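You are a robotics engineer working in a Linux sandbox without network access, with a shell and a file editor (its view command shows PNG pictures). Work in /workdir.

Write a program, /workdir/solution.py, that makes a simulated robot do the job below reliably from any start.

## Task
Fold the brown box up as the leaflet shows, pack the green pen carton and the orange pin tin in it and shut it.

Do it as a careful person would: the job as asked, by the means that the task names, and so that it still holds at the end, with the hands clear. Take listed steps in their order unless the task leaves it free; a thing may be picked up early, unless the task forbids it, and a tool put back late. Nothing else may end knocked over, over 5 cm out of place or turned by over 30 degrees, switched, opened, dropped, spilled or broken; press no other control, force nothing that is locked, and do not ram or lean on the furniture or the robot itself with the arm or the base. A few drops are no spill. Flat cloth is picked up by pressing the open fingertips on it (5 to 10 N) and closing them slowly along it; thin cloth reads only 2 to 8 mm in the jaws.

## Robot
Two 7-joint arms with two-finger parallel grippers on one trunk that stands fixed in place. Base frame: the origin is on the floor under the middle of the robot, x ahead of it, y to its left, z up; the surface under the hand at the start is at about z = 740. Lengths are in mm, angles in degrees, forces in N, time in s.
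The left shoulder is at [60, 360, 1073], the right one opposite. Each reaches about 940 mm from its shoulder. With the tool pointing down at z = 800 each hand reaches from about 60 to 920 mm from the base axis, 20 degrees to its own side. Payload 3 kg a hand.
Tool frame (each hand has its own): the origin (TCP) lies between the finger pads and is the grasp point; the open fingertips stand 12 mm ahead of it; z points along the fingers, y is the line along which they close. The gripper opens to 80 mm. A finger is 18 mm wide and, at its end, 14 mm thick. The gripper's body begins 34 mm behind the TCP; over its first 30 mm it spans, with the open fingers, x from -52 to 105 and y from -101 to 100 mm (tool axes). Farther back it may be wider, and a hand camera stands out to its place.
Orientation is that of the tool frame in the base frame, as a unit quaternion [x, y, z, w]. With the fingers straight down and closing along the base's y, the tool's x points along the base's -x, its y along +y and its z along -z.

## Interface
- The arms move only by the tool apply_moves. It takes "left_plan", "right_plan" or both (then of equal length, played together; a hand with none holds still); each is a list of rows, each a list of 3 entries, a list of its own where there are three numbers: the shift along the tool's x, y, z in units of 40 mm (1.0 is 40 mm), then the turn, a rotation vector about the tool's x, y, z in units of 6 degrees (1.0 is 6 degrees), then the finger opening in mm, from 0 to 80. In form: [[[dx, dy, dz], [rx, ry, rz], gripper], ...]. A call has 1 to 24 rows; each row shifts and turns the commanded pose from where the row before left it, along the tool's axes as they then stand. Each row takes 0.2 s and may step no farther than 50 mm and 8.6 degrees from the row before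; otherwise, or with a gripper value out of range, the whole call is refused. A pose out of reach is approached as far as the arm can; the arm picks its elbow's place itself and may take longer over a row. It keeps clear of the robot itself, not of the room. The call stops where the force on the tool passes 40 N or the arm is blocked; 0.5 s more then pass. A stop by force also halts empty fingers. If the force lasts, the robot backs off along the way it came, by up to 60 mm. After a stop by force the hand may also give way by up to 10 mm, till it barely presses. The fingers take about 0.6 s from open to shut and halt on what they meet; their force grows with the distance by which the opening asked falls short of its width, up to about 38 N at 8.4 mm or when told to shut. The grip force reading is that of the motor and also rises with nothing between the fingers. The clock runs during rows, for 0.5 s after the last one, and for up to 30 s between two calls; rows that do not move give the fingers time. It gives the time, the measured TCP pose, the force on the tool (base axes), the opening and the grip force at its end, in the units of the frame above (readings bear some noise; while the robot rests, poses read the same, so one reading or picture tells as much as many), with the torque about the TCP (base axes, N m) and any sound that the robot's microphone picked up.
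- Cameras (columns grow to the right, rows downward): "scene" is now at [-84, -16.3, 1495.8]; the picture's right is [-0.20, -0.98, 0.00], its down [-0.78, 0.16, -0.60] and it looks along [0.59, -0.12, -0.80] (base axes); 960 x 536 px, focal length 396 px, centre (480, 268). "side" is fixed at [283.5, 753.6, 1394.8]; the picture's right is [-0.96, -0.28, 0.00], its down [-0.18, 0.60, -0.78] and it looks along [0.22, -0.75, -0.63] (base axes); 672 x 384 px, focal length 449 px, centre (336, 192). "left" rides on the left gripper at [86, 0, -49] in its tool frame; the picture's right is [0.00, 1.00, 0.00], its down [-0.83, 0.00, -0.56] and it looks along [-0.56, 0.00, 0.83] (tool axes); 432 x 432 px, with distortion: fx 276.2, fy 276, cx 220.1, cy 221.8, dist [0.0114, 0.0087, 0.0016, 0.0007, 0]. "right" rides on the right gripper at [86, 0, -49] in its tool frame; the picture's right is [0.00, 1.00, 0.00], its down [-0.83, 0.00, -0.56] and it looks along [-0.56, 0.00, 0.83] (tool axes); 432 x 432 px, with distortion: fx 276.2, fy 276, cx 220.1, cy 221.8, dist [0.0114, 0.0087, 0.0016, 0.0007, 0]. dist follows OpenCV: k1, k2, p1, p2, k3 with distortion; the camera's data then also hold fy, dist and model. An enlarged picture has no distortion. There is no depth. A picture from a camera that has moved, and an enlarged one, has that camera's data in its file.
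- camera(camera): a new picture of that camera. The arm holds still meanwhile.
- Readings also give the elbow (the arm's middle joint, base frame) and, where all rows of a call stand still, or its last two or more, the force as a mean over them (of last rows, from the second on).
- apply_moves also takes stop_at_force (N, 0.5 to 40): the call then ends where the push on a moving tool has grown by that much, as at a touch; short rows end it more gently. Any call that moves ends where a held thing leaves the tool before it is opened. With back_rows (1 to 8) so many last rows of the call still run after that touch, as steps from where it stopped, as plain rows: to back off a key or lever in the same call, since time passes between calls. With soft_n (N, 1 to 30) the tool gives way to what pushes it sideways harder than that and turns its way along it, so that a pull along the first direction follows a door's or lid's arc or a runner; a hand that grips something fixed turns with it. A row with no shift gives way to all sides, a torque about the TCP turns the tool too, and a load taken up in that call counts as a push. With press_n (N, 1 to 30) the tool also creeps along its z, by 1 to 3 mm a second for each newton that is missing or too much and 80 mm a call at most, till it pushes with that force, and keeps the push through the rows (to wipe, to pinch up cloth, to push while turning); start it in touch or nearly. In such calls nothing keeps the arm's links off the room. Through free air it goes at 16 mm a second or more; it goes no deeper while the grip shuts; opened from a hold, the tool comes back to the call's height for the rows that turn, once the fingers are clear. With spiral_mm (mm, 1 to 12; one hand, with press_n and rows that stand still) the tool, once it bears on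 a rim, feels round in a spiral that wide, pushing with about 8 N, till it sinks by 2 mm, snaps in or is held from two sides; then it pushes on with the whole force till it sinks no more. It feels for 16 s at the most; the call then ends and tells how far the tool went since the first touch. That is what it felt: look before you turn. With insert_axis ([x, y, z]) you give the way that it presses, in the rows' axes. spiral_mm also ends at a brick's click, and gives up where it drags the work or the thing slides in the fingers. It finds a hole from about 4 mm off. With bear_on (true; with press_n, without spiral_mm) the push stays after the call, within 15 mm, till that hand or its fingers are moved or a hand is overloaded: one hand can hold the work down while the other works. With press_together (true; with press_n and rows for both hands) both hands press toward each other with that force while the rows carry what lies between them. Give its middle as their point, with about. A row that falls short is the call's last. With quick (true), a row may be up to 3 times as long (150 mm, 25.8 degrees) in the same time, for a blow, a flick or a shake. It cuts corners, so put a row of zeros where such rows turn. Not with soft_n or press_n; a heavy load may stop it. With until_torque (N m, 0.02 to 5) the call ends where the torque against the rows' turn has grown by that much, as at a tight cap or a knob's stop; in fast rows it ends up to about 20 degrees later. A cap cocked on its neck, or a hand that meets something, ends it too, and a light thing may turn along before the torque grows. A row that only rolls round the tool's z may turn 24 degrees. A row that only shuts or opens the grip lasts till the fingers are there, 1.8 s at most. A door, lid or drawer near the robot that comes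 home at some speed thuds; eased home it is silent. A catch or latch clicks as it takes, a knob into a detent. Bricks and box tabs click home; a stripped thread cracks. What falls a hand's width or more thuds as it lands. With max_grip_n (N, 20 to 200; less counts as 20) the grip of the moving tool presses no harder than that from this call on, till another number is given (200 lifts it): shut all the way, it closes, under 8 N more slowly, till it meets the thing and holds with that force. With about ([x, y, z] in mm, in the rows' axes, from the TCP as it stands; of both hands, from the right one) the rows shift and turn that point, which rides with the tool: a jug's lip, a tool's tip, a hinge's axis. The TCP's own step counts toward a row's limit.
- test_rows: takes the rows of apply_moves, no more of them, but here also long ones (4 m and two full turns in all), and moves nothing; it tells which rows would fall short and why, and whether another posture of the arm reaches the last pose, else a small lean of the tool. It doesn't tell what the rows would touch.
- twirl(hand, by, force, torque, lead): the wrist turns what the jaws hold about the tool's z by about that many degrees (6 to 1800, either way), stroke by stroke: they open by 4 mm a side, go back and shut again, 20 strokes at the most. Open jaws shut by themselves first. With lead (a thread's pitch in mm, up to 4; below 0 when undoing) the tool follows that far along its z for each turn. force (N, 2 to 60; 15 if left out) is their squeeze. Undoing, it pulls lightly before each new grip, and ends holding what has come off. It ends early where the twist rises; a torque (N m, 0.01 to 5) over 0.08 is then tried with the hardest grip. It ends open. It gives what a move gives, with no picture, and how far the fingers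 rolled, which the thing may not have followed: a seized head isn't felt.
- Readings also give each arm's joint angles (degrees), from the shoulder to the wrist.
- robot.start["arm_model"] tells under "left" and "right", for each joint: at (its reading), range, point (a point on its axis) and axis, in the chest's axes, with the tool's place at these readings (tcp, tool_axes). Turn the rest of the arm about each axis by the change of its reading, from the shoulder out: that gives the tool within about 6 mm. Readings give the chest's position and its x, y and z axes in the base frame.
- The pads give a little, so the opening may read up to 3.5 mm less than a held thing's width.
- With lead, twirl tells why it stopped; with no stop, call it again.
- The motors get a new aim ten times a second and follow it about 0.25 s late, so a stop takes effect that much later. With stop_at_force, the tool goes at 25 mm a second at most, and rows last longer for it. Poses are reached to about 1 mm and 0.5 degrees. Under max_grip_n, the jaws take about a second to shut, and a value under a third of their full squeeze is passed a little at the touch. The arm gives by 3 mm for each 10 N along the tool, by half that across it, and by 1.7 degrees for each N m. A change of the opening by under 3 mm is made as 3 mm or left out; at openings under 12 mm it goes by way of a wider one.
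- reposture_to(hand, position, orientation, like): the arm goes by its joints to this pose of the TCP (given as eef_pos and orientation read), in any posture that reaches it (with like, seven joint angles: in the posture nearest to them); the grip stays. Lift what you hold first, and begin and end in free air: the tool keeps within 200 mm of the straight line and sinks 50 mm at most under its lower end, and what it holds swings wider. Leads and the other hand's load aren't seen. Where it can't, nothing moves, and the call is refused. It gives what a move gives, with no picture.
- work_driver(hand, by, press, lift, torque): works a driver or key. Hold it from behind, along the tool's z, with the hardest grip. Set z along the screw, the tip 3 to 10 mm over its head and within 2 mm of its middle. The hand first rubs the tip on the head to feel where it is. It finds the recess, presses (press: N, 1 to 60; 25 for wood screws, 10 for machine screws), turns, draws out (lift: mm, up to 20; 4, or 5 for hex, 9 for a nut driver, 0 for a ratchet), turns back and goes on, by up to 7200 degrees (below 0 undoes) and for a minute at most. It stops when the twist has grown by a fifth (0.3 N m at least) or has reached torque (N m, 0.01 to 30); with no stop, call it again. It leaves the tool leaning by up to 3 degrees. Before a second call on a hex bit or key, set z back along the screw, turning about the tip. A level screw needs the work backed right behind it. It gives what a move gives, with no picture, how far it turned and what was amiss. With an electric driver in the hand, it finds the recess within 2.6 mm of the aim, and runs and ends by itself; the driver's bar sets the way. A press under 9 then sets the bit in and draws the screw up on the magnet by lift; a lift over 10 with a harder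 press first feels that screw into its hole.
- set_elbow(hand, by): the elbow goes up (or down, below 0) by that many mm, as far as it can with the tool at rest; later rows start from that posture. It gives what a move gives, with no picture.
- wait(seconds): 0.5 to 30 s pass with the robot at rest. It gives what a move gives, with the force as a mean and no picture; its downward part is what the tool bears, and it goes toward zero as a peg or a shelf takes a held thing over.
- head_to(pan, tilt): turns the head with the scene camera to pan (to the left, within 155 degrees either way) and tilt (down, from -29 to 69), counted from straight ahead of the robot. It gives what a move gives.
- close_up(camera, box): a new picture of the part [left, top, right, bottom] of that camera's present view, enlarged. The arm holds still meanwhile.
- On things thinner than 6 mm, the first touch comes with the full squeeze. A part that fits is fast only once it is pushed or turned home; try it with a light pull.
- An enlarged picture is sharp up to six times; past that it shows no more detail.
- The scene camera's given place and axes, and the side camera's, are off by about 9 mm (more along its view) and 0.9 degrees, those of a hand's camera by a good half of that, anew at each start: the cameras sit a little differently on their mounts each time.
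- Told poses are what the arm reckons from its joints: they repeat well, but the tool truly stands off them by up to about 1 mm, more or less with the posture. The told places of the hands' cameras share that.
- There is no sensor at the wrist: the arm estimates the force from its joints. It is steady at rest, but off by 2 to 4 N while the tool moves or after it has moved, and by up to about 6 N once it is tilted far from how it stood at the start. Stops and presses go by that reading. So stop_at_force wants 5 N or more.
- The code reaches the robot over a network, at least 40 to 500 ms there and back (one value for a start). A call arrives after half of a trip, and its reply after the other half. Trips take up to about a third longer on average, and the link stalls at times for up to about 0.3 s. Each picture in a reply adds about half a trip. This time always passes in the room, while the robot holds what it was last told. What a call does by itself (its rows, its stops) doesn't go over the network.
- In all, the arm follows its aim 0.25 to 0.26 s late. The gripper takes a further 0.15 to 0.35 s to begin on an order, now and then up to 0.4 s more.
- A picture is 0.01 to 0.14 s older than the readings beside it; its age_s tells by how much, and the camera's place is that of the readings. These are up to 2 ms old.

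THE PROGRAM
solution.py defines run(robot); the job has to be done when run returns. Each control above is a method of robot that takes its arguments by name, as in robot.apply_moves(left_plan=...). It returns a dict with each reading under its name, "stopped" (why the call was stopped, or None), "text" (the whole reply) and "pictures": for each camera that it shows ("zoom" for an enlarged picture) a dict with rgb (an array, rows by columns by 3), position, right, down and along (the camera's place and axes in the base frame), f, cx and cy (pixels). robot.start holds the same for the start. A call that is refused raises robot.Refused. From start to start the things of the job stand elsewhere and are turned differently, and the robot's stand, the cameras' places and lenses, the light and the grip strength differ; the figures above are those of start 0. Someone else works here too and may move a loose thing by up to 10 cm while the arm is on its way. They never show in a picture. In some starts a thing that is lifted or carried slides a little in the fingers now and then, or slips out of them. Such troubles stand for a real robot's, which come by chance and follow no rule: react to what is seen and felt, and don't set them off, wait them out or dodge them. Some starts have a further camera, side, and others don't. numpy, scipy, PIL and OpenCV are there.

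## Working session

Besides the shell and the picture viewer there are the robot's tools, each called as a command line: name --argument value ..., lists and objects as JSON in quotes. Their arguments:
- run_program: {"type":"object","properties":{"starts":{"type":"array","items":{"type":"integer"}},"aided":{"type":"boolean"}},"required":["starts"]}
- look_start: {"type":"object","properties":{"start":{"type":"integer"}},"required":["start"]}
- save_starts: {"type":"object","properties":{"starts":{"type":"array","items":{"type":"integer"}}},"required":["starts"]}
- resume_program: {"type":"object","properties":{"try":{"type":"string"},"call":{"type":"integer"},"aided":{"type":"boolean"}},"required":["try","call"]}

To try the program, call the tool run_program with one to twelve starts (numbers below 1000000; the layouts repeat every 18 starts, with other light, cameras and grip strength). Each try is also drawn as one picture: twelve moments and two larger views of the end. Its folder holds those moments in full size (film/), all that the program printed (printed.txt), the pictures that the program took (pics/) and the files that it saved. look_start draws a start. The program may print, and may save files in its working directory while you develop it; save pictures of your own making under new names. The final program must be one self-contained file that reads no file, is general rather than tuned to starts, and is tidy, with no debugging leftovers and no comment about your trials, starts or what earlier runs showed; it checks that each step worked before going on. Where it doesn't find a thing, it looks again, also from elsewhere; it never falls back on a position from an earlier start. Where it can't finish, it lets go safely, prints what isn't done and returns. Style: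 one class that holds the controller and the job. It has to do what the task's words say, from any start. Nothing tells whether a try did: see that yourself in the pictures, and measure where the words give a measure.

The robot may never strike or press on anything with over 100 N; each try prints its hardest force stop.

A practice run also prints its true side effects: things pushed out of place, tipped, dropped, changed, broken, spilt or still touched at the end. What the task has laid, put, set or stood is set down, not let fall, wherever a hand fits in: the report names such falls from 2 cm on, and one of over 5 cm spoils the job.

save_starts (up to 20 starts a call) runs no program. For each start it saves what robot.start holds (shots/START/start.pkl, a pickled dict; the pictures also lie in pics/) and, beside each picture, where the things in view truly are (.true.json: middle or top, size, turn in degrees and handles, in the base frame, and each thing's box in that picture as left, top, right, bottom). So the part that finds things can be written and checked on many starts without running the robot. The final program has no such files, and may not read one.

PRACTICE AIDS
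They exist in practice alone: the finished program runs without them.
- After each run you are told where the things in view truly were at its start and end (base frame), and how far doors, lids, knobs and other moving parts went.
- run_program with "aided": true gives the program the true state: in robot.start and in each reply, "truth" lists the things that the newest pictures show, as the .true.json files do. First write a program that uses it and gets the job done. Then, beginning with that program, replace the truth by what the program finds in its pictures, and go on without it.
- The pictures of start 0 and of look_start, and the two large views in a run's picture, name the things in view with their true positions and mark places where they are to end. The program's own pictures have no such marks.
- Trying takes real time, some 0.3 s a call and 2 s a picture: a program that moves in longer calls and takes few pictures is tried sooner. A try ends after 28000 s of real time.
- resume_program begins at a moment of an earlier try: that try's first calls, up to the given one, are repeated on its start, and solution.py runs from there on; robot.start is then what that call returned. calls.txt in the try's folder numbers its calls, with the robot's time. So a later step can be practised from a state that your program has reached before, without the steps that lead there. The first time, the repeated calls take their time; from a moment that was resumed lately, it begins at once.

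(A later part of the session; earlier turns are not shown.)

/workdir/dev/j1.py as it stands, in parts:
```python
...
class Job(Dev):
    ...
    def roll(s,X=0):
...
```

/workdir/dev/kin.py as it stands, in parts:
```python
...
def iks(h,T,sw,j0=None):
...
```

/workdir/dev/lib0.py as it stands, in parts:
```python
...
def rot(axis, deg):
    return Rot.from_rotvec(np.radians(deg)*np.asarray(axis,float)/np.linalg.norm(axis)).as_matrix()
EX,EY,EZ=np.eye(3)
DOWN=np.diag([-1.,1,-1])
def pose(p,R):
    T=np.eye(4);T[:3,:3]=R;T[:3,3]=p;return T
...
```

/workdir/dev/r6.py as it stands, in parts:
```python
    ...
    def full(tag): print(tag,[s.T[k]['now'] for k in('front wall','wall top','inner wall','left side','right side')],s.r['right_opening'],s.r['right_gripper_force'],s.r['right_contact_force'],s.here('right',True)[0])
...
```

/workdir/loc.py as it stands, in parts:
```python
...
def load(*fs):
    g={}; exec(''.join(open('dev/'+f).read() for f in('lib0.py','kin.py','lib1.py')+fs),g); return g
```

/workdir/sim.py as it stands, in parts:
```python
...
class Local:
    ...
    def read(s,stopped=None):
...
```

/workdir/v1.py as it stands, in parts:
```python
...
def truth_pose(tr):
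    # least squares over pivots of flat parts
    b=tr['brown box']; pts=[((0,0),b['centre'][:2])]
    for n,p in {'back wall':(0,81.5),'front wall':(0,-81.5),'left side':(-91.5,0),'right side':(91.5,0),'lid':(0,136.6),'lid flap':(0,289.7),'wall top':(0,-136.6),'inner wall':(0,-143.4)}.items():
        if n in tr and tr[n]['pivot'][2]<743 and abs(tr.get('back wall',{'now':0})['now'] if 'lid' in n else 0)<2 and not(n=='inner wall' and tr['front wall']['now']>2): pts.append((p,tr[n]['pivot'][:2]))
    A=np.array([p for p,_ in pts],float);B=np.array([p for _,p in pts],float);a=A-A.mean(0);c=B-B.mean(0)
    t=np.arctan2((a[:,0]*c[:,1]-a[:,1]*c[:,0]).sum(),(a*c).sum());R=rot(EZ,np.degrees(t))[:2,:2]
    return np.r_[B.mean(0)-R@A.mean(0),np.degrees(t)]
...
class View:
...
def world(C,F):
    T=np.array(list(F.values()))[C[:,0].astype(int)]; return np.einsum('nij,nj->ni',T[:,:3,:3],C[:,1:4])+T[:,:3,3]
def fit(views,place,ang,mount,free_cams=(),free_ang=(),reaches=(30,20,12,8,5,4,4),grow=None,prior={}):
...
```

View /workdir/m0.png

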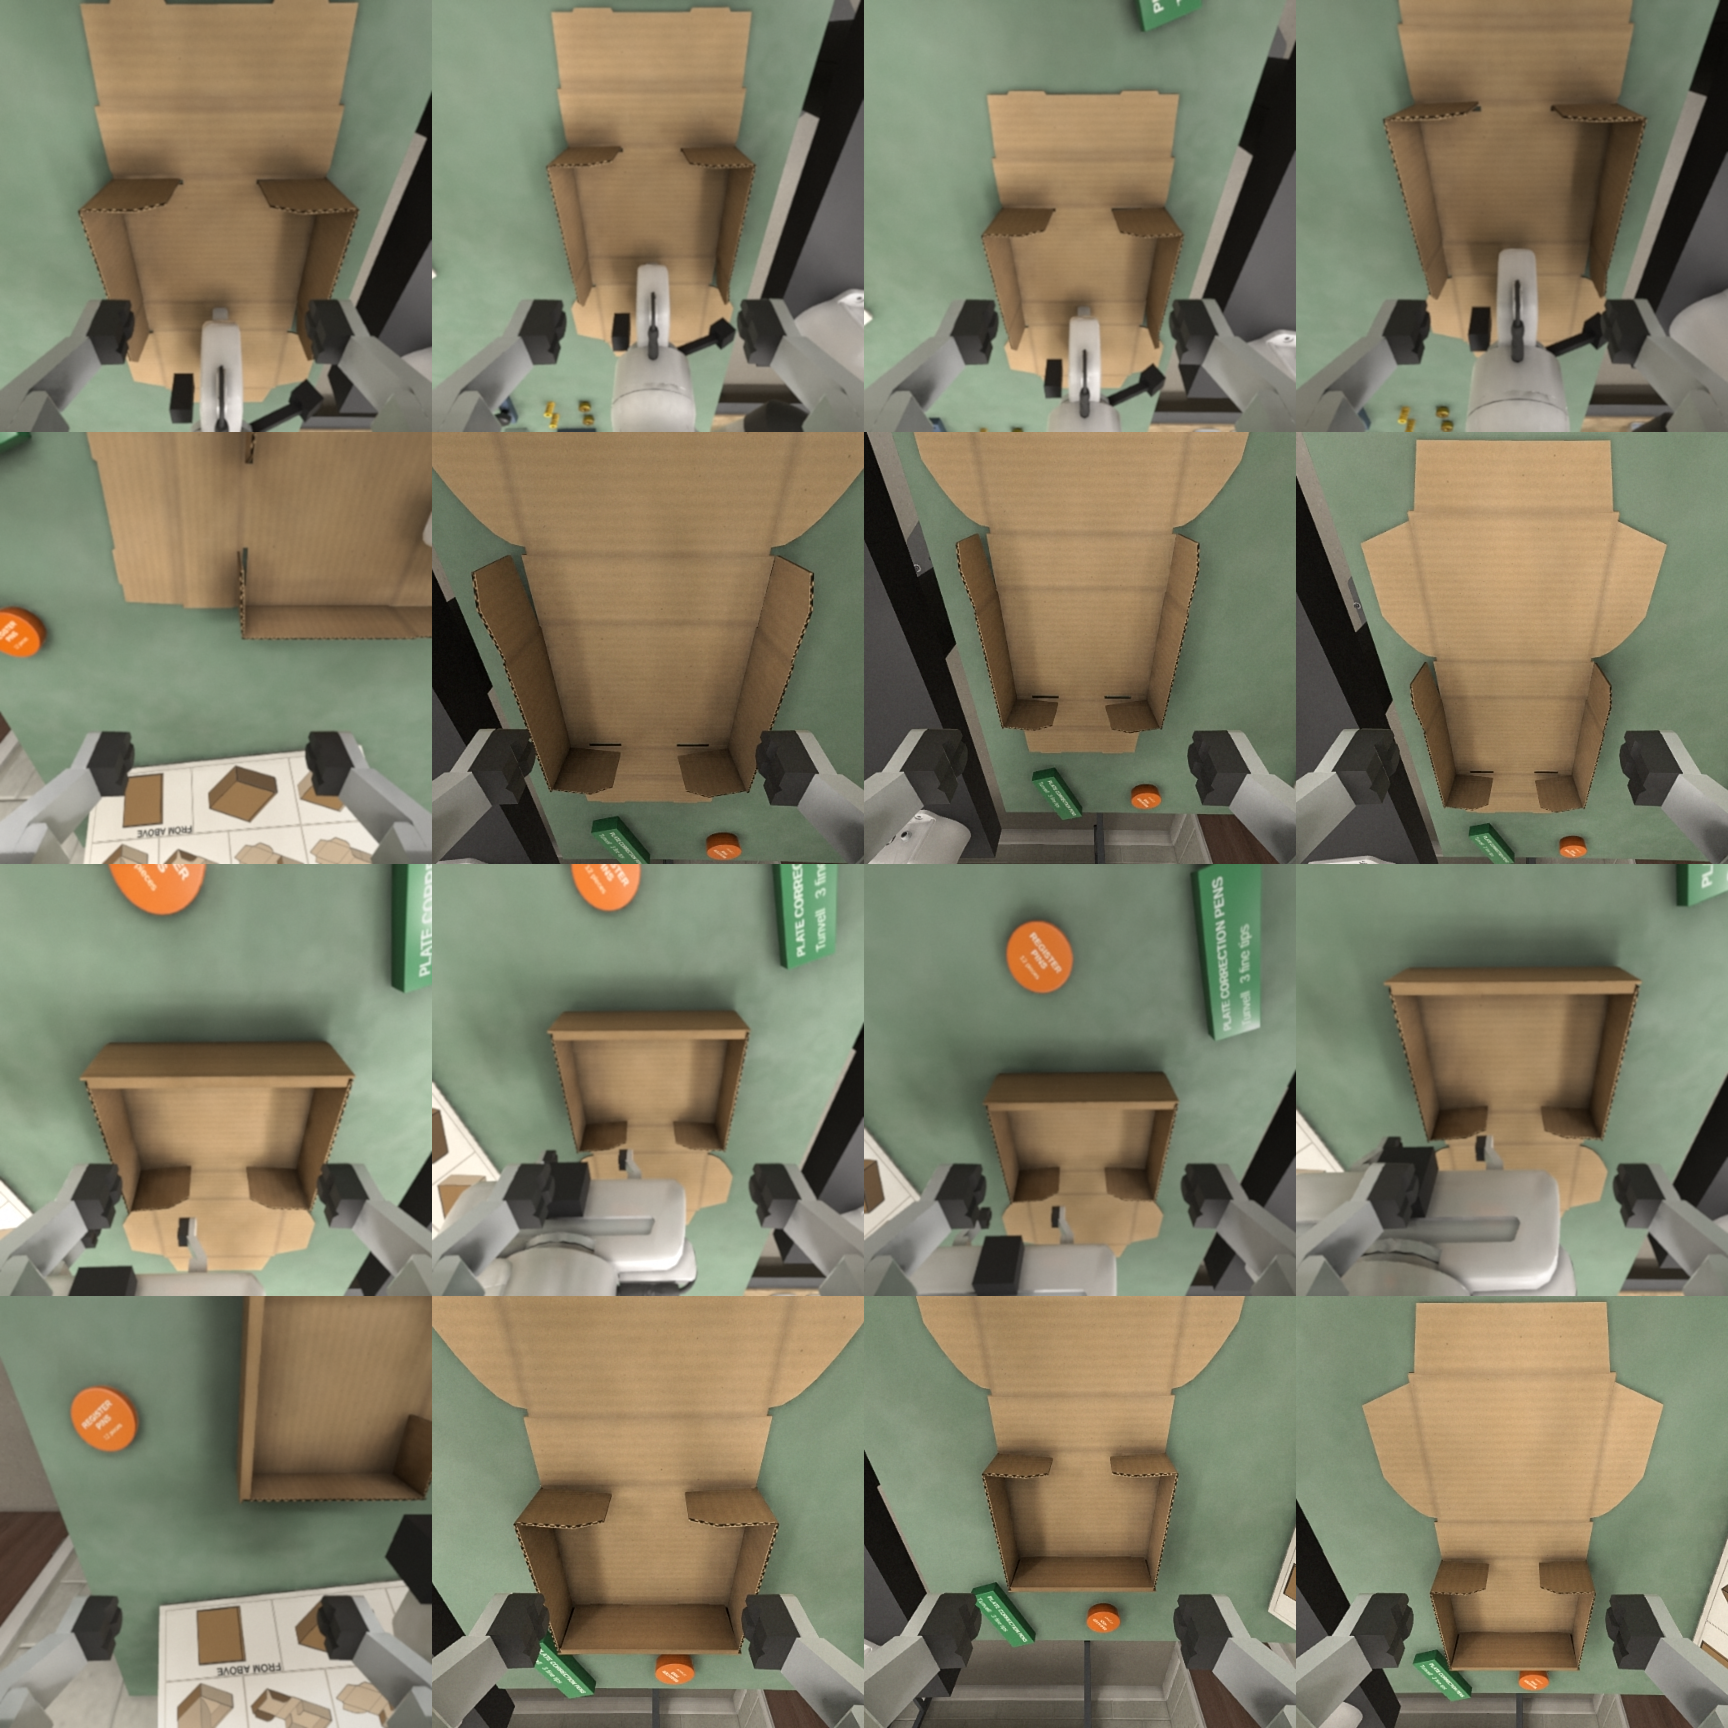

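```bash
cd /workdir; cat dev/r4.py dev/r5.py; for r in 040 041 042 043; do echo == $r; tail -n 32 runs/${r}_start9/printed.txt | cut -c1-170; done
```

```text
def run(robot):
    s=Job(robot); s.sync(); h='right'; s.quiet=1; told=0
    s.go(left=s.P([50,200,200],ALONG))
    c=np.array([220.,-60,0])
    for name,R,g in[('up',ALONG,0),('Y2',rot(EY,-2)@ALONG,0),('X2Y2',rot(EX,2)@rot(EY,-2)@ALONG,0),('X4Y4',rot(EX,4)@rot(EY,-4)@ALONG,0),('upopen',ALONG,30)]:
        s.hop(h,c+8*EZ,R,g,z=30); r=s.go(**{h:s.P(c-4*EZ,R)},step=1,stop_at_force=5); z0=s.here(h,True)[0][2]; res=[]
        for v,over in[(1,3),(2,1),(2,3),(4,1),(4,3)]:
            s.go(**{h:s.P(c+(z0+8-over)*EZ,R)}); r=s.go(**{h:s.P(c+(z0-over)*EZ,R)},step=v)
            res.append('v%d/%d:%s z%.1f F%.0f'%(v,over,'STOP' if r['stopped'] else '',s.here(h,True)[0][2]-z0,r[h+'_contact_force'][2]))
            if r['stopped'] and not told: told=1; print(r['text'][:600].replace('\n','|'))
        for over in(-.3,.5,1.5):
            s.go(**{h:s.P(c+(z0+3)*EZ,R)}); s.go(**{h:s.P(c+(z0-over)*EZ,R)},step=.7); r=s.go(**{h:s.P(c+(z0-over)*EZ-12*EX,R)},step=3)
            res.append('slide%.1f:%s lag%.1f'%(over,'STOP' if r['stopped'] else '',s.here(h,True)[0][0]-c[0]+12))
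        print(name,'z0 %.1f'%z0,' | '.join(res))
    s.hop(h,c+40*EZ,ALONG,0)
def run(robot):
    s=Job(robot); s.mute=('left back ear',); s.sync(); s.hop('left',[0,148,30],ALONG,80,z=30); s.hold('left',0,148,ALONG); s.front_wall(); s.roll()
    s.hop('left',[0,250,150],ALONG,80); s.hop('right',[-30,-70,130],ALONG,80); s.call('camera',camera='right'); s.show()
== 040
lag 3.351387680072037 aim -191.20000000000002 0.20484524064237206
#11 t=176.8 a44 374,116 0.0 0 FW=30 IW=14 LFE=90 RFE=86 RS?=82 WT=14
#14 t=183.6 set 374,116 0.0 0 FW=11 LFE=90 RFE=86 RS?=82
#15 t=186.7 up (27, 20) 375,117 0.0 0 FW=36 IW=12 LFE=90 RFE=86 RS?=82 WT=12
#16 t=188.8 up (34, 58) 375,117 0.0 0 FW=47 IW=14 LFE=90 RFE=86 RS?=82 WT=35
#17 t=191.4 up (68, 72) 375,117 0.0 0 FW=80 IW=12 LFE=90 LS=84 RFE=88 RS?=82 WT=56
#18 t=192.9 up (80, 84) 375,117 0.0 0 FW=91 IW=19 LFE=102 LS?=84 RFE=99 RS=83 WT=58
#19 t=195.1 g 44 375,117 0.0 0 FW=91 IW=58 LFE=99 LS=84 RFE=97 RS=84 WT=47
#20 t=196.8 g 41 375,117 0.0 0 FW=90 IW=73 LFE=94 LS=85 RFE=94 RS=85 WT=52
#21 t=198.6 g 35 375,117 0.0 0 FW=91 IW=89 LFE=93 LS=86 RFE=93 RS=86 WT=52
  STOP#22 stopped in row 4 (right hand): the force [[0.0, 1.0, 0.0], [-1.0, -2.0, 0.0]]
#22 t=200.2 g 29 375,118 0.0 0 FW=90 IW=100 LFE=91 LS=86 RFE=91 RS=86 WT=52
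  STOP#23 stopped in row 3 (right hand): the held  [[-0.0, 1.0, 0.0], [1.0, -1.0, 2.0]]
#23 t=201.5 g 22 374,120 0.0 0 FW=90 IW=113 LFE=90 LS=87 RFE=90 RS=87 WT=56
#24 t=203.8 shut 25 -7 8 374,120 0.0 0 FW=90 IW=121 LFE=90 LS=88 RFE=90 RS=88 WT=58
     right at [ -0.4 -75.1  36.9] cmd [  0.  -74.6  36.1] ang 0.3 F [-0.7 -1.1  0.5] open 11.0 9.3 
#25 t=205.7 shut 25 -3 8 374,118 0.0 0 FW=90 IW=120 LFE=90 LS=88 RFE=90 RS=88 WT=60
     right at [ -0.2 -76.9  37.4] cmd [  0.  -76.4  36.9] ang 0.2 F [ 0.1 -0.6 -1. ] open 9.5 5.7 
#26 t=207.7 shut 25 1 8 374,117 0.0 0 FW=90 IW=119 LFE=90 LS=88 RFE=90 RS=88 WT=59
     right at [ -0.5 -78.6  37. ] cmd [  0.  -78.2  37.4] ang 0.3 F [ 0.  -1.1 -0.5] open 9.5 5.4 
#27 t=210.2 shut 25 1 0 374,117 0.0 0 FW=90 IW=120 LFE=90 LS=88 RFE=90 RS=88 WT=60
     right at [ -0.6 -78.8  37.3] cmd [  0.  -78.2  37.4] ang 0.4 F [-0.8  0.  -0.1] open 9.0 24.4 
#28 t=211.5 shut 25 0 8 374,117 0.0 1 FW=90 IW=119 LFE=90 LS=88 RFE=90 RS=88 WT=60
     right at [ -0.4 -78.   38.1] cmd [  0.  -78.   37.3] ang 0.2 F [-0.6 -1.2  0.1] open 9.5 4.4 
#29 t=214.1 shut 18 0 8 374,117 0.0 0 FW=90 IW=119 LFE=90 LS=88 RFE=90 RS=88 WT=59
     right at [ -0.3 -78.3  33.4] cmd [  0.  -78.   30.3] ang 0.2 F [-0.4 -2.7  6.4] open 9.5 4.6 
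#30 t=217.1 shut 9 0 8 374,117 0.0 0 FW=90 IW=119 LFE=90 LS=88 RFE=90 RS=88 WT=60
     right at [ -0.6 -78.2  26.7] cmd [  0.  -78.   21.3] ang 0.2 F [-2.5 -4.1 13.5] open 9.8 4.1 
#32 t=219.6 eased 374,113 0.0 3 BW=2 FW=89 IW=113 LFE=90 LS=88 RFE=90 RS=88 WT=50
#35 t=223.5 rolled 373,128 0.0 0 FW=52 IW=70 LFE=88 LS?=84 RFE=86 RS=81 WT=33
#40 t=228.8  373,128 0.0 0 FW=52 IW=70 LFE=88 LS=84 RFE=86 RS=81 WT=33
== 041
[  0.7 -77.3  14.7]
#1 t=218.7 dz 2.0 374,117 0.0 0 FW=90 IW=118 LFE=90 LS=88 RFE=90 RS=88 WT=60
     right at [  0.8 -77.2  26.8] cmd [  0.7 -77.3  25. ] ang 0.2 F [-2.8 -4.5 16.1] open 9.8 4.5 
#2 t=220.2 dz 4.0 374,117 0.0 0 FW=90 IW=116 LFE=90 LS=88 RFE=90 RS=88 WT=63
     right at [  1.  -77.   26.5] cmd [  0.7 -77.3  23. ] ang 0.5 F [-4.5 -5.7 20.9] open 10.0 5.5 
#3 t=222.2 dz 6.0 374,117 0.0 0 FW=90 IW=110 LFE=90 LS=88 RFE=90 RS=88 WT=69
     right at [  0.7 -77.2  25.8] cmd [  0.7 -77.3  21. ] ang 0.5 F [-3.4 -6.1 27.7] open 10.2 6.5 
#4 t=223.8 dz 8.0 374,118 0.0 0 FW=90 IW=110 LFE=90 LS=88 RFE=90 RS=88 WT=69
     right at [  0.8 -77.1  25.8] cmd [  0.7 -77.3  19. ] ang 0.5 F [-4.8 -8.8 31.7] open 10.2 6.8 
#5 t=225.3 dz 9.5 374,118 0.0 0 FW=90 IW=109 LFE=90 LS=88 RFE=90 RS=88 WT=69
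     right at [  0.9 -77.   25.7] cmd [  0.7 -77.3  17.5] ang 0.5 F [-5.  -6.4 32.8] open 10.2 6.9 
  STOP#6 stopped in row 4 (right hand): the force [[-0.0, 1.0, -1.0], [0.0, 0.0, 3.0]]
#6 t=227.4 dz 11.0 374,118 0.0 0 FW=90 IW=111 LFE=90 LS=88 RFE=90 RS=88 WT=69
     right at [  1.  -77.1  26. ] cmd [  1.  -77.1  26. ] ang 0.0 F [0.1 0.4 3.2] open 9.2 4.7 stopped in row 4 (right hand): the force on the tool passed 
#7 t=228.3 back 374,118 0.0 0 FW=90 IW=111 LFE=90 LS=88 RFE=90 RS=88 WT=69
#8 t=230.5 eased 374,114 0.0 0 FW=89 IW=106 LFE=90 LS=88 RFE=90 RS=88 WT=60
#11 t=234.3 rolled 373,131 0.0 0 FW=52 IW=68 LFE=88 LS=84 RFE=86 RS=82 WT=38
== 042
[  1.2 -77.   13.6]
start [90.0, 69.2, 109.6, 88.3, 88.3] 10.2 6.8 [-3.4, -6.1, 27.7]
g 0 [90.1, 70.4, 109.7, 88.4, 88.4] 9.0 25.0 [-2.4, -4.7, 21.8]
g 5 [90.0, 70.4, 109.6, 88.4, 88.4] 9.2 15.1 [0.3, 1.7, 0.1]
g 0 [90.0, 70.4, 109.7, 88.4, 88.4] 9.0 25.1 [-1.9, 0.4, 0.3]
g 6 [90.0, 70.3, 109.7, 88.4, 88.4] 9.2 10.4 [-1.3, -0.6, -0.4]
dy -2 [90.0, 71.3, 108.8, 88.4, 88.4] 9.2 10.4 [-2.7, -1.3, 20.6]
dy -4 [89.9, 72.6, 107.5, 88.5, 88.5] 9.2 10.7 [-1.2, 2.8, 22.0]
dy 2 [90.1, 75.5, 104.7, 88.6, 88.6] 9.2 10.4 [-3.0, -7.5, 24.3]
dy 4 [90.0, 78.6, 101.7, 88.7, 88.7] 9.2 10.6 [1.0, -8.4, 21.5]
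dy 0 [89.7, 79.8, 100.6, 88.8, 88.8] 9.5 10.7 [0.8, 3.1, 16.2]
#11 t=242.4 back 373,118 0.0 0 FW=90 IW=100 LFE=90 LS=89 RS=89 WT=80
#12 t=244.3 eased 372,117 0.0 0 FW=90 IW=100 LFE=90 LS=89 RS=89 WT=79
#15 t=248.4 rolled 372,118 0.0 0 FW=90 IW=103 LFE=90 LS=89 RS=89 WT=76
== 043
start [89.7, 76.1, 103.0, 88.6, 88.6] 60.5 0.2 [-0.8, -0.7, -1.2] [  2.2 -61.2  84.7]
z 14.0 [89.7, 75.5, 103.6, 88.6, 88.6] 40.5 0.1 [-1.7, 0.1, -0.4] [ -0.2 -70.5  14.1]
z 11.0 [89.8, 75.3, 103.7, 88.6, 88.6] 40.5 0.0 [-0.7, -1.8, 4.0] [  0.3 -69.5  13. ]
z 9.0 [90.1, 75.4, 103.6, 88.6, 88.6] 40.5 0.0 [-1.2, -1.6, 6.5] [  0.4 -69.2  12.9]
z 7.0 [90.1, 78.3, 100.8, 88.7, 88.7] 40.5 0.1 [-1.8, -1.5, 10.5] [  0.3 -69.1  12.6]
  !#6 heard: click, click
z 5.0 [90.5, 80.2, 99.0, 88.8, 88.8] 40.5 0.0 [-3.1, -4.6, 18.9] [  0.4 -68.6  12.3]
z 3.5 [90.5, 81.1, 98.0, 88.8, 88.8] 40.5 0.1 [0.4, -1.3, 16.6] [  0.4 -68.6  12.2]
z 2.0 [90.5, 84.7, 94.5, 89.0, 89.0] 40.5 0.0 [-0.5, -3.1, 22.8] [  0.5 -68.   11.8]
45.5, 26.5, 84.7]
right_elbow: [280.9, -254.0, 1289.0]
right joints allow a turn about the tool's z of: [110.0, -310.0]
chest position: [-0.3, -0.2, 1073.1]
chest axes: [[1.0, 0.0, 0.0003], [0.0, 1.0, 0.0001], [-0.0003, -0.0001, 1.0]]
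head pan, tilt: [-8.5, 56.7]
stops so far: 1, the hardest at 40 N
#10 t=264.4 rolled 373,118 0.0 0 FW=90 IW=94 LFE=90 LS=89 RS=89 WT=85
#15 t=270.0  373,118 0.0 0 FW=90 IW=94 LFE?=90 LS=89 RS=89 WT=85
```

```bash
cd /workdir; cat > t_col.py <<'E'
from v1 import *
import json,glob
np.set_printoptions(precision=2)
for i in range(18):
    st=pickle.load(open(f'shots/{i}/start.pkl','rb')); line=f'{i:2d} {st["head pan, tilt"]} f{st["pictures"]["scene"]["f"]:.0f}'
    for cam in('scene','left','right'):
        v=View(cam,st['pictures'][cam]); tr={t['name']:t for t in json.load(open(f'shots/{i}/pics/000_{cam}.true.json'))} if 0 else None
        f=cv2.GaussianBlur(v.rgb.astype('f4'),(0,0),.7)+4; a=np.log(f[...,0]/f[...,1]); b=np.log(f[...,2]/f[...,1])
        out=[]
        for m in((a<-.08)&(a>-.42)&(b<.08),(a>.1)&(a<.45)&(b<-.15)&(f[...,1]>90),(a<-.5)&(b<0),(a>.58)&(b<-.7)&(f[...,0]>140)):
            out.append('%5.2f,%5.2f'%(np.median(a[m]),np.median(b[m])) if m.sum()>60 else '     -     ')
        line+=' | '+' '.join(out)
    print(line)
print(st.keys()); print(st['text'])
E
python t_col.py; ls shots/0/pics; head -c 600 shots/0/pics/*scene.true.json
```

```text
 0 [-11.5, 53.1] f396 | -0.23,-0.09  0.11,-0.23 -0.69,-0.33      -      | -0.19,-0.12  0.14,-0.25      -           -      | -0.19,-0.12  0.15,-0.24 -0.60,-0.32  0.66,-0.92
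 1 [-3.2, 49.5] f376 | -0.19,-0.10  0.13,-0.21 -0.61,-0.33      -      | -0.10,-0.15  0.21,-0.26      -           -      | -0.15,-0.15  0.17,-0.27 -0.63,-0.41  0.63,-0.80
 2 [12.3, 55.7] f325 | -0.22,-0.09  0.11,-0.22 -0.77,-0.35      -      | -0.22,-0.10  0.12,-0.23      -           -      | -0.20,-0.10  0.19,-0.30      -           -     
 3 [-2.2, 56.1] f343 | -0.14,-0.17  0.18,-0.28 -0.58,-0.42  0.64,-0.78 | -0.10,-0.22  0.21,-0.33      -           -      | -0.11,-0.19  0.18,-0.29 -0.56,-0.49      -     
 4 [-10.7, 56.0] f328 | -0.17,-0.11  0.16,-0.23 -0.59,-0.34      -      | -0.17,-0.18  0.15,-0.30      -           -      | -0.15,-0.14  0.17,-0.26 -0.57,-0.35  0.67,-0.80
 5 [1.7, 50.1] f432 | -0.18,-0.09  0.15,-0.21 -0.59,-0.32      -      | -0.13,-0.17  0.19,-0.28      -       0.72,-1.28 | -0.14,-0.12  0.18,-0.24 -0.64,-0.38  0.62,-0.81
 6 [12.4, 50.4] f392 | -0.19,-0.15  0.14,-0.27 -0.60,-0.39  0.62,-0.86 | -0.20,-0.13  0.13,-0.25      -           -      | -0.15,-0.17  0.17,-0.29 -0.65,-0.44  0.61,-0.79
 7 [4.9, 49.6] f355 | -0.16,-0.14  0.17,-0.26 -0.58,-0.38      -      | -0.17,-0.14  0.16,-0.27      -           -      | -0.16,-0.14  0.28,-0.27 -0.63,-0.39  0.67,-0.80
 8 [-6.4, 49.3] f381 | -0.16,-0.11  0.18,-0.23 -0.60,-0.35      -      | -0.17,-0.10  0.15,-0.22      -       0.67,-1.07 | -0.18,-0.10  0.15,-0.23 -0.66,-0.35  0.63,-0.81
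 9 [-8.5, 56.7] f328 | -0.14,-0.25  0.19,-0.37 -0.63,-0.51  0.65,-0.81 | -0.13,-0.20  0.19,-0.32      -           -      | -0.14,-0.18  0.18,-0.30      -       0.70,-1.14
10 [5.1, 56.2] f325 | -0.15,-0.14  0.18,-0.27 -0.59,-0.39      -      | -0.18,-0.15  0.15,-0.27      -           -      | -0.13,-0.16  0.19,-0.28 -0.60,-0.40  0.68,-1.04
11 [-0.2, 53.6] f428 | -0.12,-0.20  0.20,-0.31 -0.61,-0.46  0.67,-0.75 | -0.13,-0.20  0.18,-0.31      -           -      | -0.13,-0.18  0.19,-0.30 -0.61,-0.42  0.67,-0.80
12 [2.7, 52.9] f441 | -0.24,-0.08  0.15,-0.28 -0.72,-0.33      -      | -0.19,-0.10  0.13,-0.21      -           -      | -0.18,-0.10  0.14,-0.22 -0.65,-0.34  0.62,-0.77
13 [-8.1, 56.5] f354 | -0.13,-0.19  0.20,-0.30 -0.60,-0.45  0.67,-0.78 | -0.11,-0.17  0.20,-0.28      -           -      | -0.17,-0.15  0.15,-0.25 -0.57,-0.35  0.64,-0.81
14 [-2.5, 48.7] f389 | -0.18,-0.11  0.15,-0.24 -0.64,-0.37      -      | -0.12,-0.13  0.20,-0.25      -           -      | -0.12,-0.14  0.21,-0.27 -0.55,-0.40  0.69,-0.78
15 [-15.0, 54.6] f428 | -0.23,-0.11  0.10,-0.23 -0.67,-0.35  0.59,-0.82 | -0.23,-0.09  0.15,-0.27      -           -      | -0.20,-0.11  0.13,-0.23 -0.76,-0.40  0.59,-0.86
16 [4.9, 51.5] f329 | -0.16,-0.11  0.17,-0.23 -0.58,-0.34      -      | -0.17,-0.12  0.16,-0.24      -       0.70,-1.13 | -0.15,-0.12  0.17,-0.24 -0.60,-0.35  0.67,-0.84
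17 [17.5, 54.4] f399 | -0.12,-0.17  0.21,-0.30 -0.61,-0.44  0.68,-0.75 | -0.14,-0.16  0.18,-0.28      -       0.66,-0.75 | -0.11,-0.17  0.20,-0.29      -       0.68,-0.84
dict_keys(['stopped', 'text', 't', 'left_eef_pos', 'left_orientation', 'left_contact_force', 'left_torque', 'left_opening', 'left_gripper_force', 'left_joint angles', 'left_elbow', 'right_eef_pos', 'right_orientation', 'right_contact_force', 'right_torque', 'right_opening', 'right_gripper_force', 'right_joint angles', 'right_elbow', 'chest position', 'chest axes', 'head pan, tilt', 'pictures', 'arm_model'])
t: 0.0
left_eef_pos: [399.9, 328.1, 981.9]
left_orientation: [0.001, 1.0, 0.0, -0.001]
left_contact_force: [0.0, 0.0, 0.0]
left_torque: [0.0, 0.0, 0.0]
left_opening: 79.9
left_gripper_force: 0.1
left_joint angles: [1.5, -29.7, 4.2, 162.3, 2.8, 47.5, 3.2]
left_elbow: [-25.1, 355.9, 1387.9]
right_eef_pos: [530.5, 1.6, 1017.2]
right_orientation: [-0.001, 1.0, 0.0, 0.0]
right_contact_force: [0.0, 0.0, 0.0]
right_torque: [0.0, 0.0, 0.0]
right_opening: 79.9
right_gripper_force: 0.2
right_joint angles: [32.6, 10.8, 5.2, 112.8, -1.2, 56.5, 38.3]
right_elbow: [174.1, -278.0, 1368.1]
chest position: [0.1, -0.1, 1073.0]
chest axes: [[1.0, 0.0004, 0.0], [-0.0004, 1.0, 0.0], [0.0, 0.0, 1.0]]
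head pan, tilt: [17.5, 54.4]
000_left.json
000_left.png
000_left.true.json
000_right.json
000_right.png
000_right.true.json
000_scene.json
000_scene.png
000_scene.true.json
000_side.json
000_side.png
000_side.true.json
{"time_s": 0.0, "things": [{"name": "brown box", "centre": [574.0, 65.0, 741.0], "size": [183.0, 163.0, 3.0], "yaw": -14.0, "tilt": 0, "foot_top_z": [740.0, 743.0], "box": [360, 224, 437, 283]}, {"name": "green pen carton", "centre": [402.0, -190.0, 749.0], "size": [140.0, 42.0, 18.0], "yaw": 144.0, "tilt": 0, "foot_top_z": [740.0, 758.0], "box": [496, 261, 535, 317]}, {"name": "brown box inside", "top": [575.0, 67.0, 743.0], "size": [156.0, 126.0], "yaw": -14.0}, {"name": "orange pin tin", "centre": [562.0, -185.0, 749.0], "size": [54.0, 54.0, 18.0], "yaw": 175.0, "tilt": 0, "foot_top_z": [74
```

```bash
cd /workdir; cat > t_like.py <<'E'
exec(open('dev/lib0.py').read().split('class Dev')[0]); exec(open('dev/kin.py').read())
for r,z in((350,950),(480,950),(600,950),(720,950)):
    for yaw in (0,90):
        T=pose([60+r,-360,z],rot(EZ,yaw)@DOWN); print(r,yaw,iks('right',T,35))
E
python t_like.py; grep -h "joint angles" runs/048_start2/calls.txt | head -3; head -c 1500 runs/048_start2/calls.txt
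```

```text
350 0 (array([-126.5,   39.9,  121.2,  160. ,  -43.7,   52.6,   31.9]), True)
350 90 (array([-126.5,   39.9,  121.2,  160. ,  -43.7,   52.6,  -58.1]), True)
480 0 (array([-90.6,  34.2,  91.9, 136.8, -44.1,  53.8,  31.4]), True)
480 90 (array([-90.6,  34.2,  91.9, 136.8, -44.1,  53.8, -58.6]), True)
600 0 (array([-60.3,  37.8,  67.5, 112.4, -41.5,  58.8,  26.6]), True)
600 90 (array([-60.3,  37.8,  67.5, 112.4, -41.5,  58.8, -63.4]), True)
720 0 (array([-34.6,  48.8,  49.1,  80.3, -37.8,  68. ,  18.9]), True)
720 90 (array([-34.6,  48.8,  49.1,  80.3, -37.8,  68. , -71.1]), True)
1 3.0 s apply_moves
2 3.2 s camera
3 7.2 s apply_moves
4 7.4 s camera
5 9.0 s apply_moves
6 9.2 s camera
7 11.4 s apply_moves
8 11.6 s camera
9 13.8 s apply_moves
10 14.0 s camera
11 18.9 s apply_moves
12 21.4 s apply_moves
13 21.6 s camera
14 23.4 s apply_moves
15 23.5 s camera
16 25.7 s apply_moves
17 25.9 s camera
18 28.1 s apply_moves
19 28.3 s camera
```

```bash
cd /workdir; mkdir -p src; cat > src/a_model.py <<'E'
"""Folds the brown box as its leaflet shows, packs the pen carton and the pin tin, and shuts it.

Lengths are in mm, angles in degrees. Work on the box is described in the box's own frame: the origin
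is on the table under the middle of its floor, y runs from the front wall to the lid and z is up.
A "place" is x, y and yaw on the table. A hand's position is that of the middle between its fingertips.
"""
from contextlib import suppress
from itertools import product
from types import SimpleNamespace

import cv2
import numpy as np
from scipy.ndimage import distance_transform_edt, map_coordinates
from scipy.optimize import least_squares
from scipy.spatial.transform import Rotation

EX, EY, EZ = np.eye(3)
TABLE = 740.0


# ---------------------------------------------------------------- geometry

def rot(axis, angle):
    return cv2.Rodrigues(np.radians(angle) * np.asarray(axis, float))[0]


def pose(position, turn=np.eye(3)):
    result = np.eye(4)
    result[:3, :3], result[:3, 3] = turn, position
    return result


def frame(place, height=0.0):
    return pose([place[0], place[1], TABLE + height], rot(EZ, place[2]))


def carried(transform, points):
    return np.asarray(points, float) @ transform[:3, :3].T + transform[:3, 3]


def spread(places, points):
    """The x and y of points, given in a thing's own frame, for each of the thing's places."""
    places, points = np.asarray(places, float)[..., None, :], np.asarray(points, float)
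    cos, sin = np.cos(np.radians(places[..., 2])), np.sin(np.radians(places[..., 2]))
    return np.stack([places[..., 0] + cos * points[:, 0] - sin * points[:, 1],
                     places[..., 1] + sin * points[:, 0] + cos * points[:, 1]], -1)


def apart(a, b):
    """The distance and the angle between two poses."""
    return (np.linalg.norm(a[:3, 3] - b[:3, 3]),
            np.degrees(Rotation.from_matrix(a[:3, :3].T @ b[:3, :3]).magnitude()))


def between(a, b, share):
    turn = Rotation.from_matrix(a[:3, :3].T @ b[:3, :3]).as_rotvec()
    return pose(a[:3, 3] + share * (b[:3, 3] - a[:3, 3]),
                a[:3, :3] @ Rotation.from_rotvec(share * turn).as_matrix())


def ray(angle):
    """The direction that rises by this angle from y toward z."""
    return rot(EX, angle) @ EY


# ---------------------------------------------------------------- the robot

HANDS = ("left", "right")
OUTWARD = {"left": 1, "right": -1}
SHOULDER = {hand: np.array([60.0, 360.0 * OUTWARD[hand]]) for hand in HANDS}
REACH = (290, 755)          # from shoulder to wrist, seen from above
ELBOW_OUT = np.array([[-126, 40, 121, 160, -44, 53, 32], [-35, 49, 49, 80, -38, 68, 19]])
ELBOW_OUT_AT = (350, 720)   # how far straight ahead of the shoulder these two postures hold the tool
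TIP = 12.3                  # from the TCP to the fingertips
THICK, WIDE = 14.5, 17.5    # a fingertip, along and across the line of closing
ALONG = np.diag([-1.0, 1.0, -1.0])                                       # fingers close along y
ACROSS = {hand: rot(EZ, -90 * OUTWARD[hand]) @ ALONG for hand in HANDS}  # along x, camera outward
PARKED = {hand: pose([400, 540 * OUTWARD[hand], 1060], rot(EZ, -45 * OUTWARD[hand]) @ ALONG)
          for hand in HANDS}


def hand_hull(position, turn, opening):
    """The outermost points of the fingertips, the gripper's body and its camera."""
    points = [(x, y * (opening / 2 + THICK), 0) for x, y in product((-9, 9), (-1, 1))]
    points += [(x, y, -46) for x, y in product((-30, 30), (-101, 101))] + [(-52, 0, -56), (105, 0, -60)]
    return carried(pose(position, turn), points)


# ---------------------------------------------------------------- the box and the goods

def band(half, y0, y1, half_at_end=None):
    end = half_at_end or half
    return [(-half, y0), (half, y0), (end, y1), (-end, y1)]


def panel(parent, hinge, axis, outline):
    """A piece of card that folds up about an axis; points along its rim are kept for finding it."""
    corners = np.array([(x, y, 0.0) for x, y in outline])
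    hinge, axis = np.array([*hinge, 0.0]), np.array(axis, float)
    out, rim = np.cross(EZ, axis), []
    for a, b in zip(corners, np.roll(corners, -1, 0)):
        length = np.linalg.norm(b - a)
        along, count = (b - a) / length, max(1, int(length / 6))
        normal = np.cross(along, EZ) * np.sign(np.cross(along, EZ) @ (a - corners.mean(0)))
        rim += [(a + (b - a) * (i + 0.5) / count, along, normal) for i in range(count)]
    return SimpleNamespace(parent=parent, hinge=hinge, axis=axis, out=out, rim=np.array(rim),
                           length=((corners - hinge) @ out).max(),
                           solid=np.vstack([corners - CARD / 2 * EZ, corners + CARD / 2 * EZ]))


CARD = 3.0
WALL = 55.1                 # from hinge to hinge
LID = 153.1
HALF_X, HALF_Y = 91.5, 81.5
WALL_TOP = np.array([0.0, -79.0, 58.3])
SIDES = {"left": -1, "right": 1}
ENDS = {"front": -1, "back": 1}
PANELS = {
    "floor": panel(None, (0, 0), EX, band(HALF_X, -HALF_Y, HALF_Y)),
    "front wall": panel("floor", (0, -HALF_Y), -EX, band(93, -HALF_Y, -136.6)),
    "wall top": panel("front wall", (0, -136.6), -EX, band(89, -136.6, -143.4)),
    "inner wall": panel("wall top", (0, -143.4), -EX, band(89, -143.4, -196.3, 86.3)),
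    "back wall": panel("floor", (0, HALF_Y), EX, band(HALF_X, HALF_Y, 136.6)),
    "lid": panel("back wall", (0, 136.6), EX, band(87, 136.6, 289.7)),
    "lid flap": panel("lid", (0, 289.7), EX, band(82.3, 289.7, 335.5, 70.8)),
}
EAR = np.array([(94.5, 78.3), (144.8, 78.3), (144.8, 117.5), (135, 137.8), (94.5, 137.8)])
WING = np.array([(87, 141.5), (100, 145.3), (110.5, 154), (120, 166), (134.3, 193.5), (134.3, 263.4), (87, 282.5)])
for _side, _k in SIDES.items():
    PANELS[f"{_side} side"] = panel("floor", (_k * HALF_X, 20), -_k * EY, [
        (_k * HALF_X, -78.3), (_k * 146.7, -78.3), (_k * 146.7, 78.3), (_k * HALF_X, 78.3)])
    PANELS[f"{_side} lid wing"] = panel("lid", (_k * 87, 232), -_k * EY, WING * (_k, 1))
    for _end, _m in ENDS.items():
        PANELS[f"{_side} {_end} ear"] = panel(f"{_side} side", (0, _m * 78.3), _m * EX, EAR * (_k, _m))


def panel_frames(place, angles):
    frames = {"floor": frame(place, CARD / 2)}
    for name, angle in angles.items():
        part = PANELS[name]
        turn = rot(part.axis, angle)
        frames[name] = frames[part.parent] @ pose(part.hinge - turn @ part.hinge, turn)
    return frames


def good(width, outline):
    return SimpleNamespace(width=width, outline=np.array(outline, float),
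                           solid=np.array([(x, y, z) for x, y in outline for z in (0, 18)], float))


CARTON, TIN = "green pen carton", "orange pin tin"
GOODS = {CARTON: good(42, list(product((-70, -35, 0, 35, 70), (-21, 21)))),
         TIN: good(54, [(rot(EZ, angle) @ EX)[:2] * 27 for angle in range(0, 360, 15)])}
GRASP_HEIGHT = 7.0


def station(outline, support, *stands):
    """The room that a step takes: the card's outline, what must rest on the table, the hands' farthest stands."""
    hull = np.vstack([hand_hull(position, turn, opening) for _, position, turn, opening in stands])
    corners = np.array(outline, float)
    rim = np.vstack([np.linspace(a, b, 5)[:-1] for a, b in zip(corners, np.roll(corners, -1, 0))])
    return SimpleNamespace(points=np.vstack([np.c_[rim, np.zeros(len(rim))], hull]), support=np.array(support),
                           wrists=[(hand, position - 220 * turn[:, 2]) for hand, position, turn, _ in stands])


FLAT = [(-88, -200), (88, -200), (147, -138), (147, 138), (135, 264), (71, 336),
        (-71, 336), (-135, 264), (-147, 138), (-147, -138)]
TRAY = [(-94, -84), (94, -84), (135, 190), (135, 264), (71, 336), (-71, 336), (-135, 264), (-135, 190)]
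STATIONS = {
    **{f"{side} side": station(FLAT, band(70, -80, 150), ("left", (-52 * k, 95, 3), ALONG, 80),
                               ("right", (170 * k, 20, 0), ACROSS["right"], 0),
                               ("right", (170 * k, -55, 3), ACROSS["right"], 0)) for side, k in SIDES.items()},
    "front": station(FLAT, band(70, -170, 200), ("left", (0, 148, 3), ALONG, 80), ("right", (0, -245, 3), ALONG, 44),
                     *(("right", (99 * k, -152, 17), ACROSS["right"], 70) for k in SIDES.values())),
    "back ears": station(TRAY, band(80, -85, 85), ("right", WALL_TOP, ACROSS["right"], 80),
                         *(("left", (99 * k, 152, 17), ACROSS["left"], 70) for k in SIDES.values())),
    "lid flap": station(TRAY, band(70, -85, 200), ("right", (0, 156, 5), ACROSS["right"], 70),
                        ("left", (0, 356, 0), ALONG, 0)),
    **{f"{side} lid wing": station(TRAY, band(70, -85, 200), ("right", (0, 156, 5), ACROSS["right"], 70),
                                   ("left", (158 * k, 236, 0), ACROSS["left"], 0)) for side, k in SIDES.items()},
    "lid": station(TRAY, band(95, -85, 85), ("right", (0, -78, 28), ALONG, 40),
                   ("right", WALL_TOP, rot(EX, 45) @ ACROSS["right"], 60),
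                   ("left", (0, 380, 50), rot(EX, -30) @ ALONG, 0), ("left", (0, 45, 60), ALONG, 80)),
}
STAGES = (["left side", "right side", "front"], ["back ears", "lid flap", "left lid wing", "right lid wing"], ["lid"])


# ---------------------------------------------------------------- pictures and the map of the table

def develop(camera, picture):
    """A picture without distortion, sorted by how its colours differ from the table's green."""
    lens = np.array([[picture["f"], 0, picture["cx"]], [0, picture.get("fy", picture["f"]), picture["cy"]], [0, 0, 1]])
    rgb = picture["rgb"]
    if "dist" in picture:
        rgb = cv2.undistort(rgb, lens, np.asarray(picture["dist"], float))
    red, green, blue = np.log(cv2.GaussianBlur(rgb.astype(np.float32), (0, 0), 0.7) + 4).transpose(2, 0, 1)
    warm, cold, lit = red - green, blue - green, red > np.log(30)
    greenish = (warm < -0.06) & (warm > -0.33) & (cold < -0.03) & (green > np.log(70))
    warm -= np.median(np.append(warm[greenish], [-0.16] * 300))
    cold -= np.median(np.append(cold[greenish], [-0.14] * 300))
    tin = (warm > 0.6) & (cold < -0.4) & (red > np.log(110))
    card = (warm > 0.2) & (warm - cold > 0.3) & lit & ~tin
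    table = (abs(warm) < 0.12) & (abs(cold) < 0.11) & lit
    carton = (warm < -0.22) & (cold < -0.05) & (green > np.log(35))
    axes = np.array([picture["right"], picture["down"], picture["along"]]).T
    return SimpleNamespace(camera=camera, lens=lens, pose=pose(picture["position"], axes), light=green,
                           brown=warm - cold / 2, card=card, table=table, masks={CARTON: carton, TIN: tin},
                           vote=np.where(card, 1, np.where(table, -1, -0.25)).astype(np.float32))


def sample(image, pixels):
    return map_coordinates(image, [pixels[..., 1], pixels[..., 0]], order=1, mode="nearest", output=float)


def paint(canvas, points):
    """Fills the convex hull of these pixels."""
    cv2.fillConvexPoly(canvas, cv2.convexHull((np.clip(points, -3000, 3000) * 16).astype(np.int32)), 1, shift=4)
    return canvas


def card_edges(view, pixels, normals, reach):
    """How far out along each normal the card's edge lies, and where there is one within reach."""
    steps = np.arange(-reach - 3, reach + 3.1, 0.5)
    line = pixels[:, None] + steps[:, None] * normals[:, None]
    brown = sample(view.brown, line)
    plausible = (sample(view.card, line)[:, :-12] > 0.5) & (brown[:, :-12] - brown[:, 12:] > 0.17)
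    fall = (brown[:, 4:-8] - brown[:, 8:-4]) * plausible * (1 - 0.3 * (steps[6:-6] / reach) ** 2)
    best = fall.argmax(1)
    window = np.take_along_axis(brown, best[:, None] + np.arange(13), 1)
    inner, outer = window[:, :2].mean(1, keepdims=True), window[:, -2:].mean(1, keepdims=True)
    share = np.clip((window - outer) / np.maximum(inner - outer, 0.05), 0, 1)
    return steps[best] + (share.sum(1) - 0.5) / 2, fall.max(1) > 0.07


CELL = 3.0
MAP_CORNER = np.array([120.0, -560.0])
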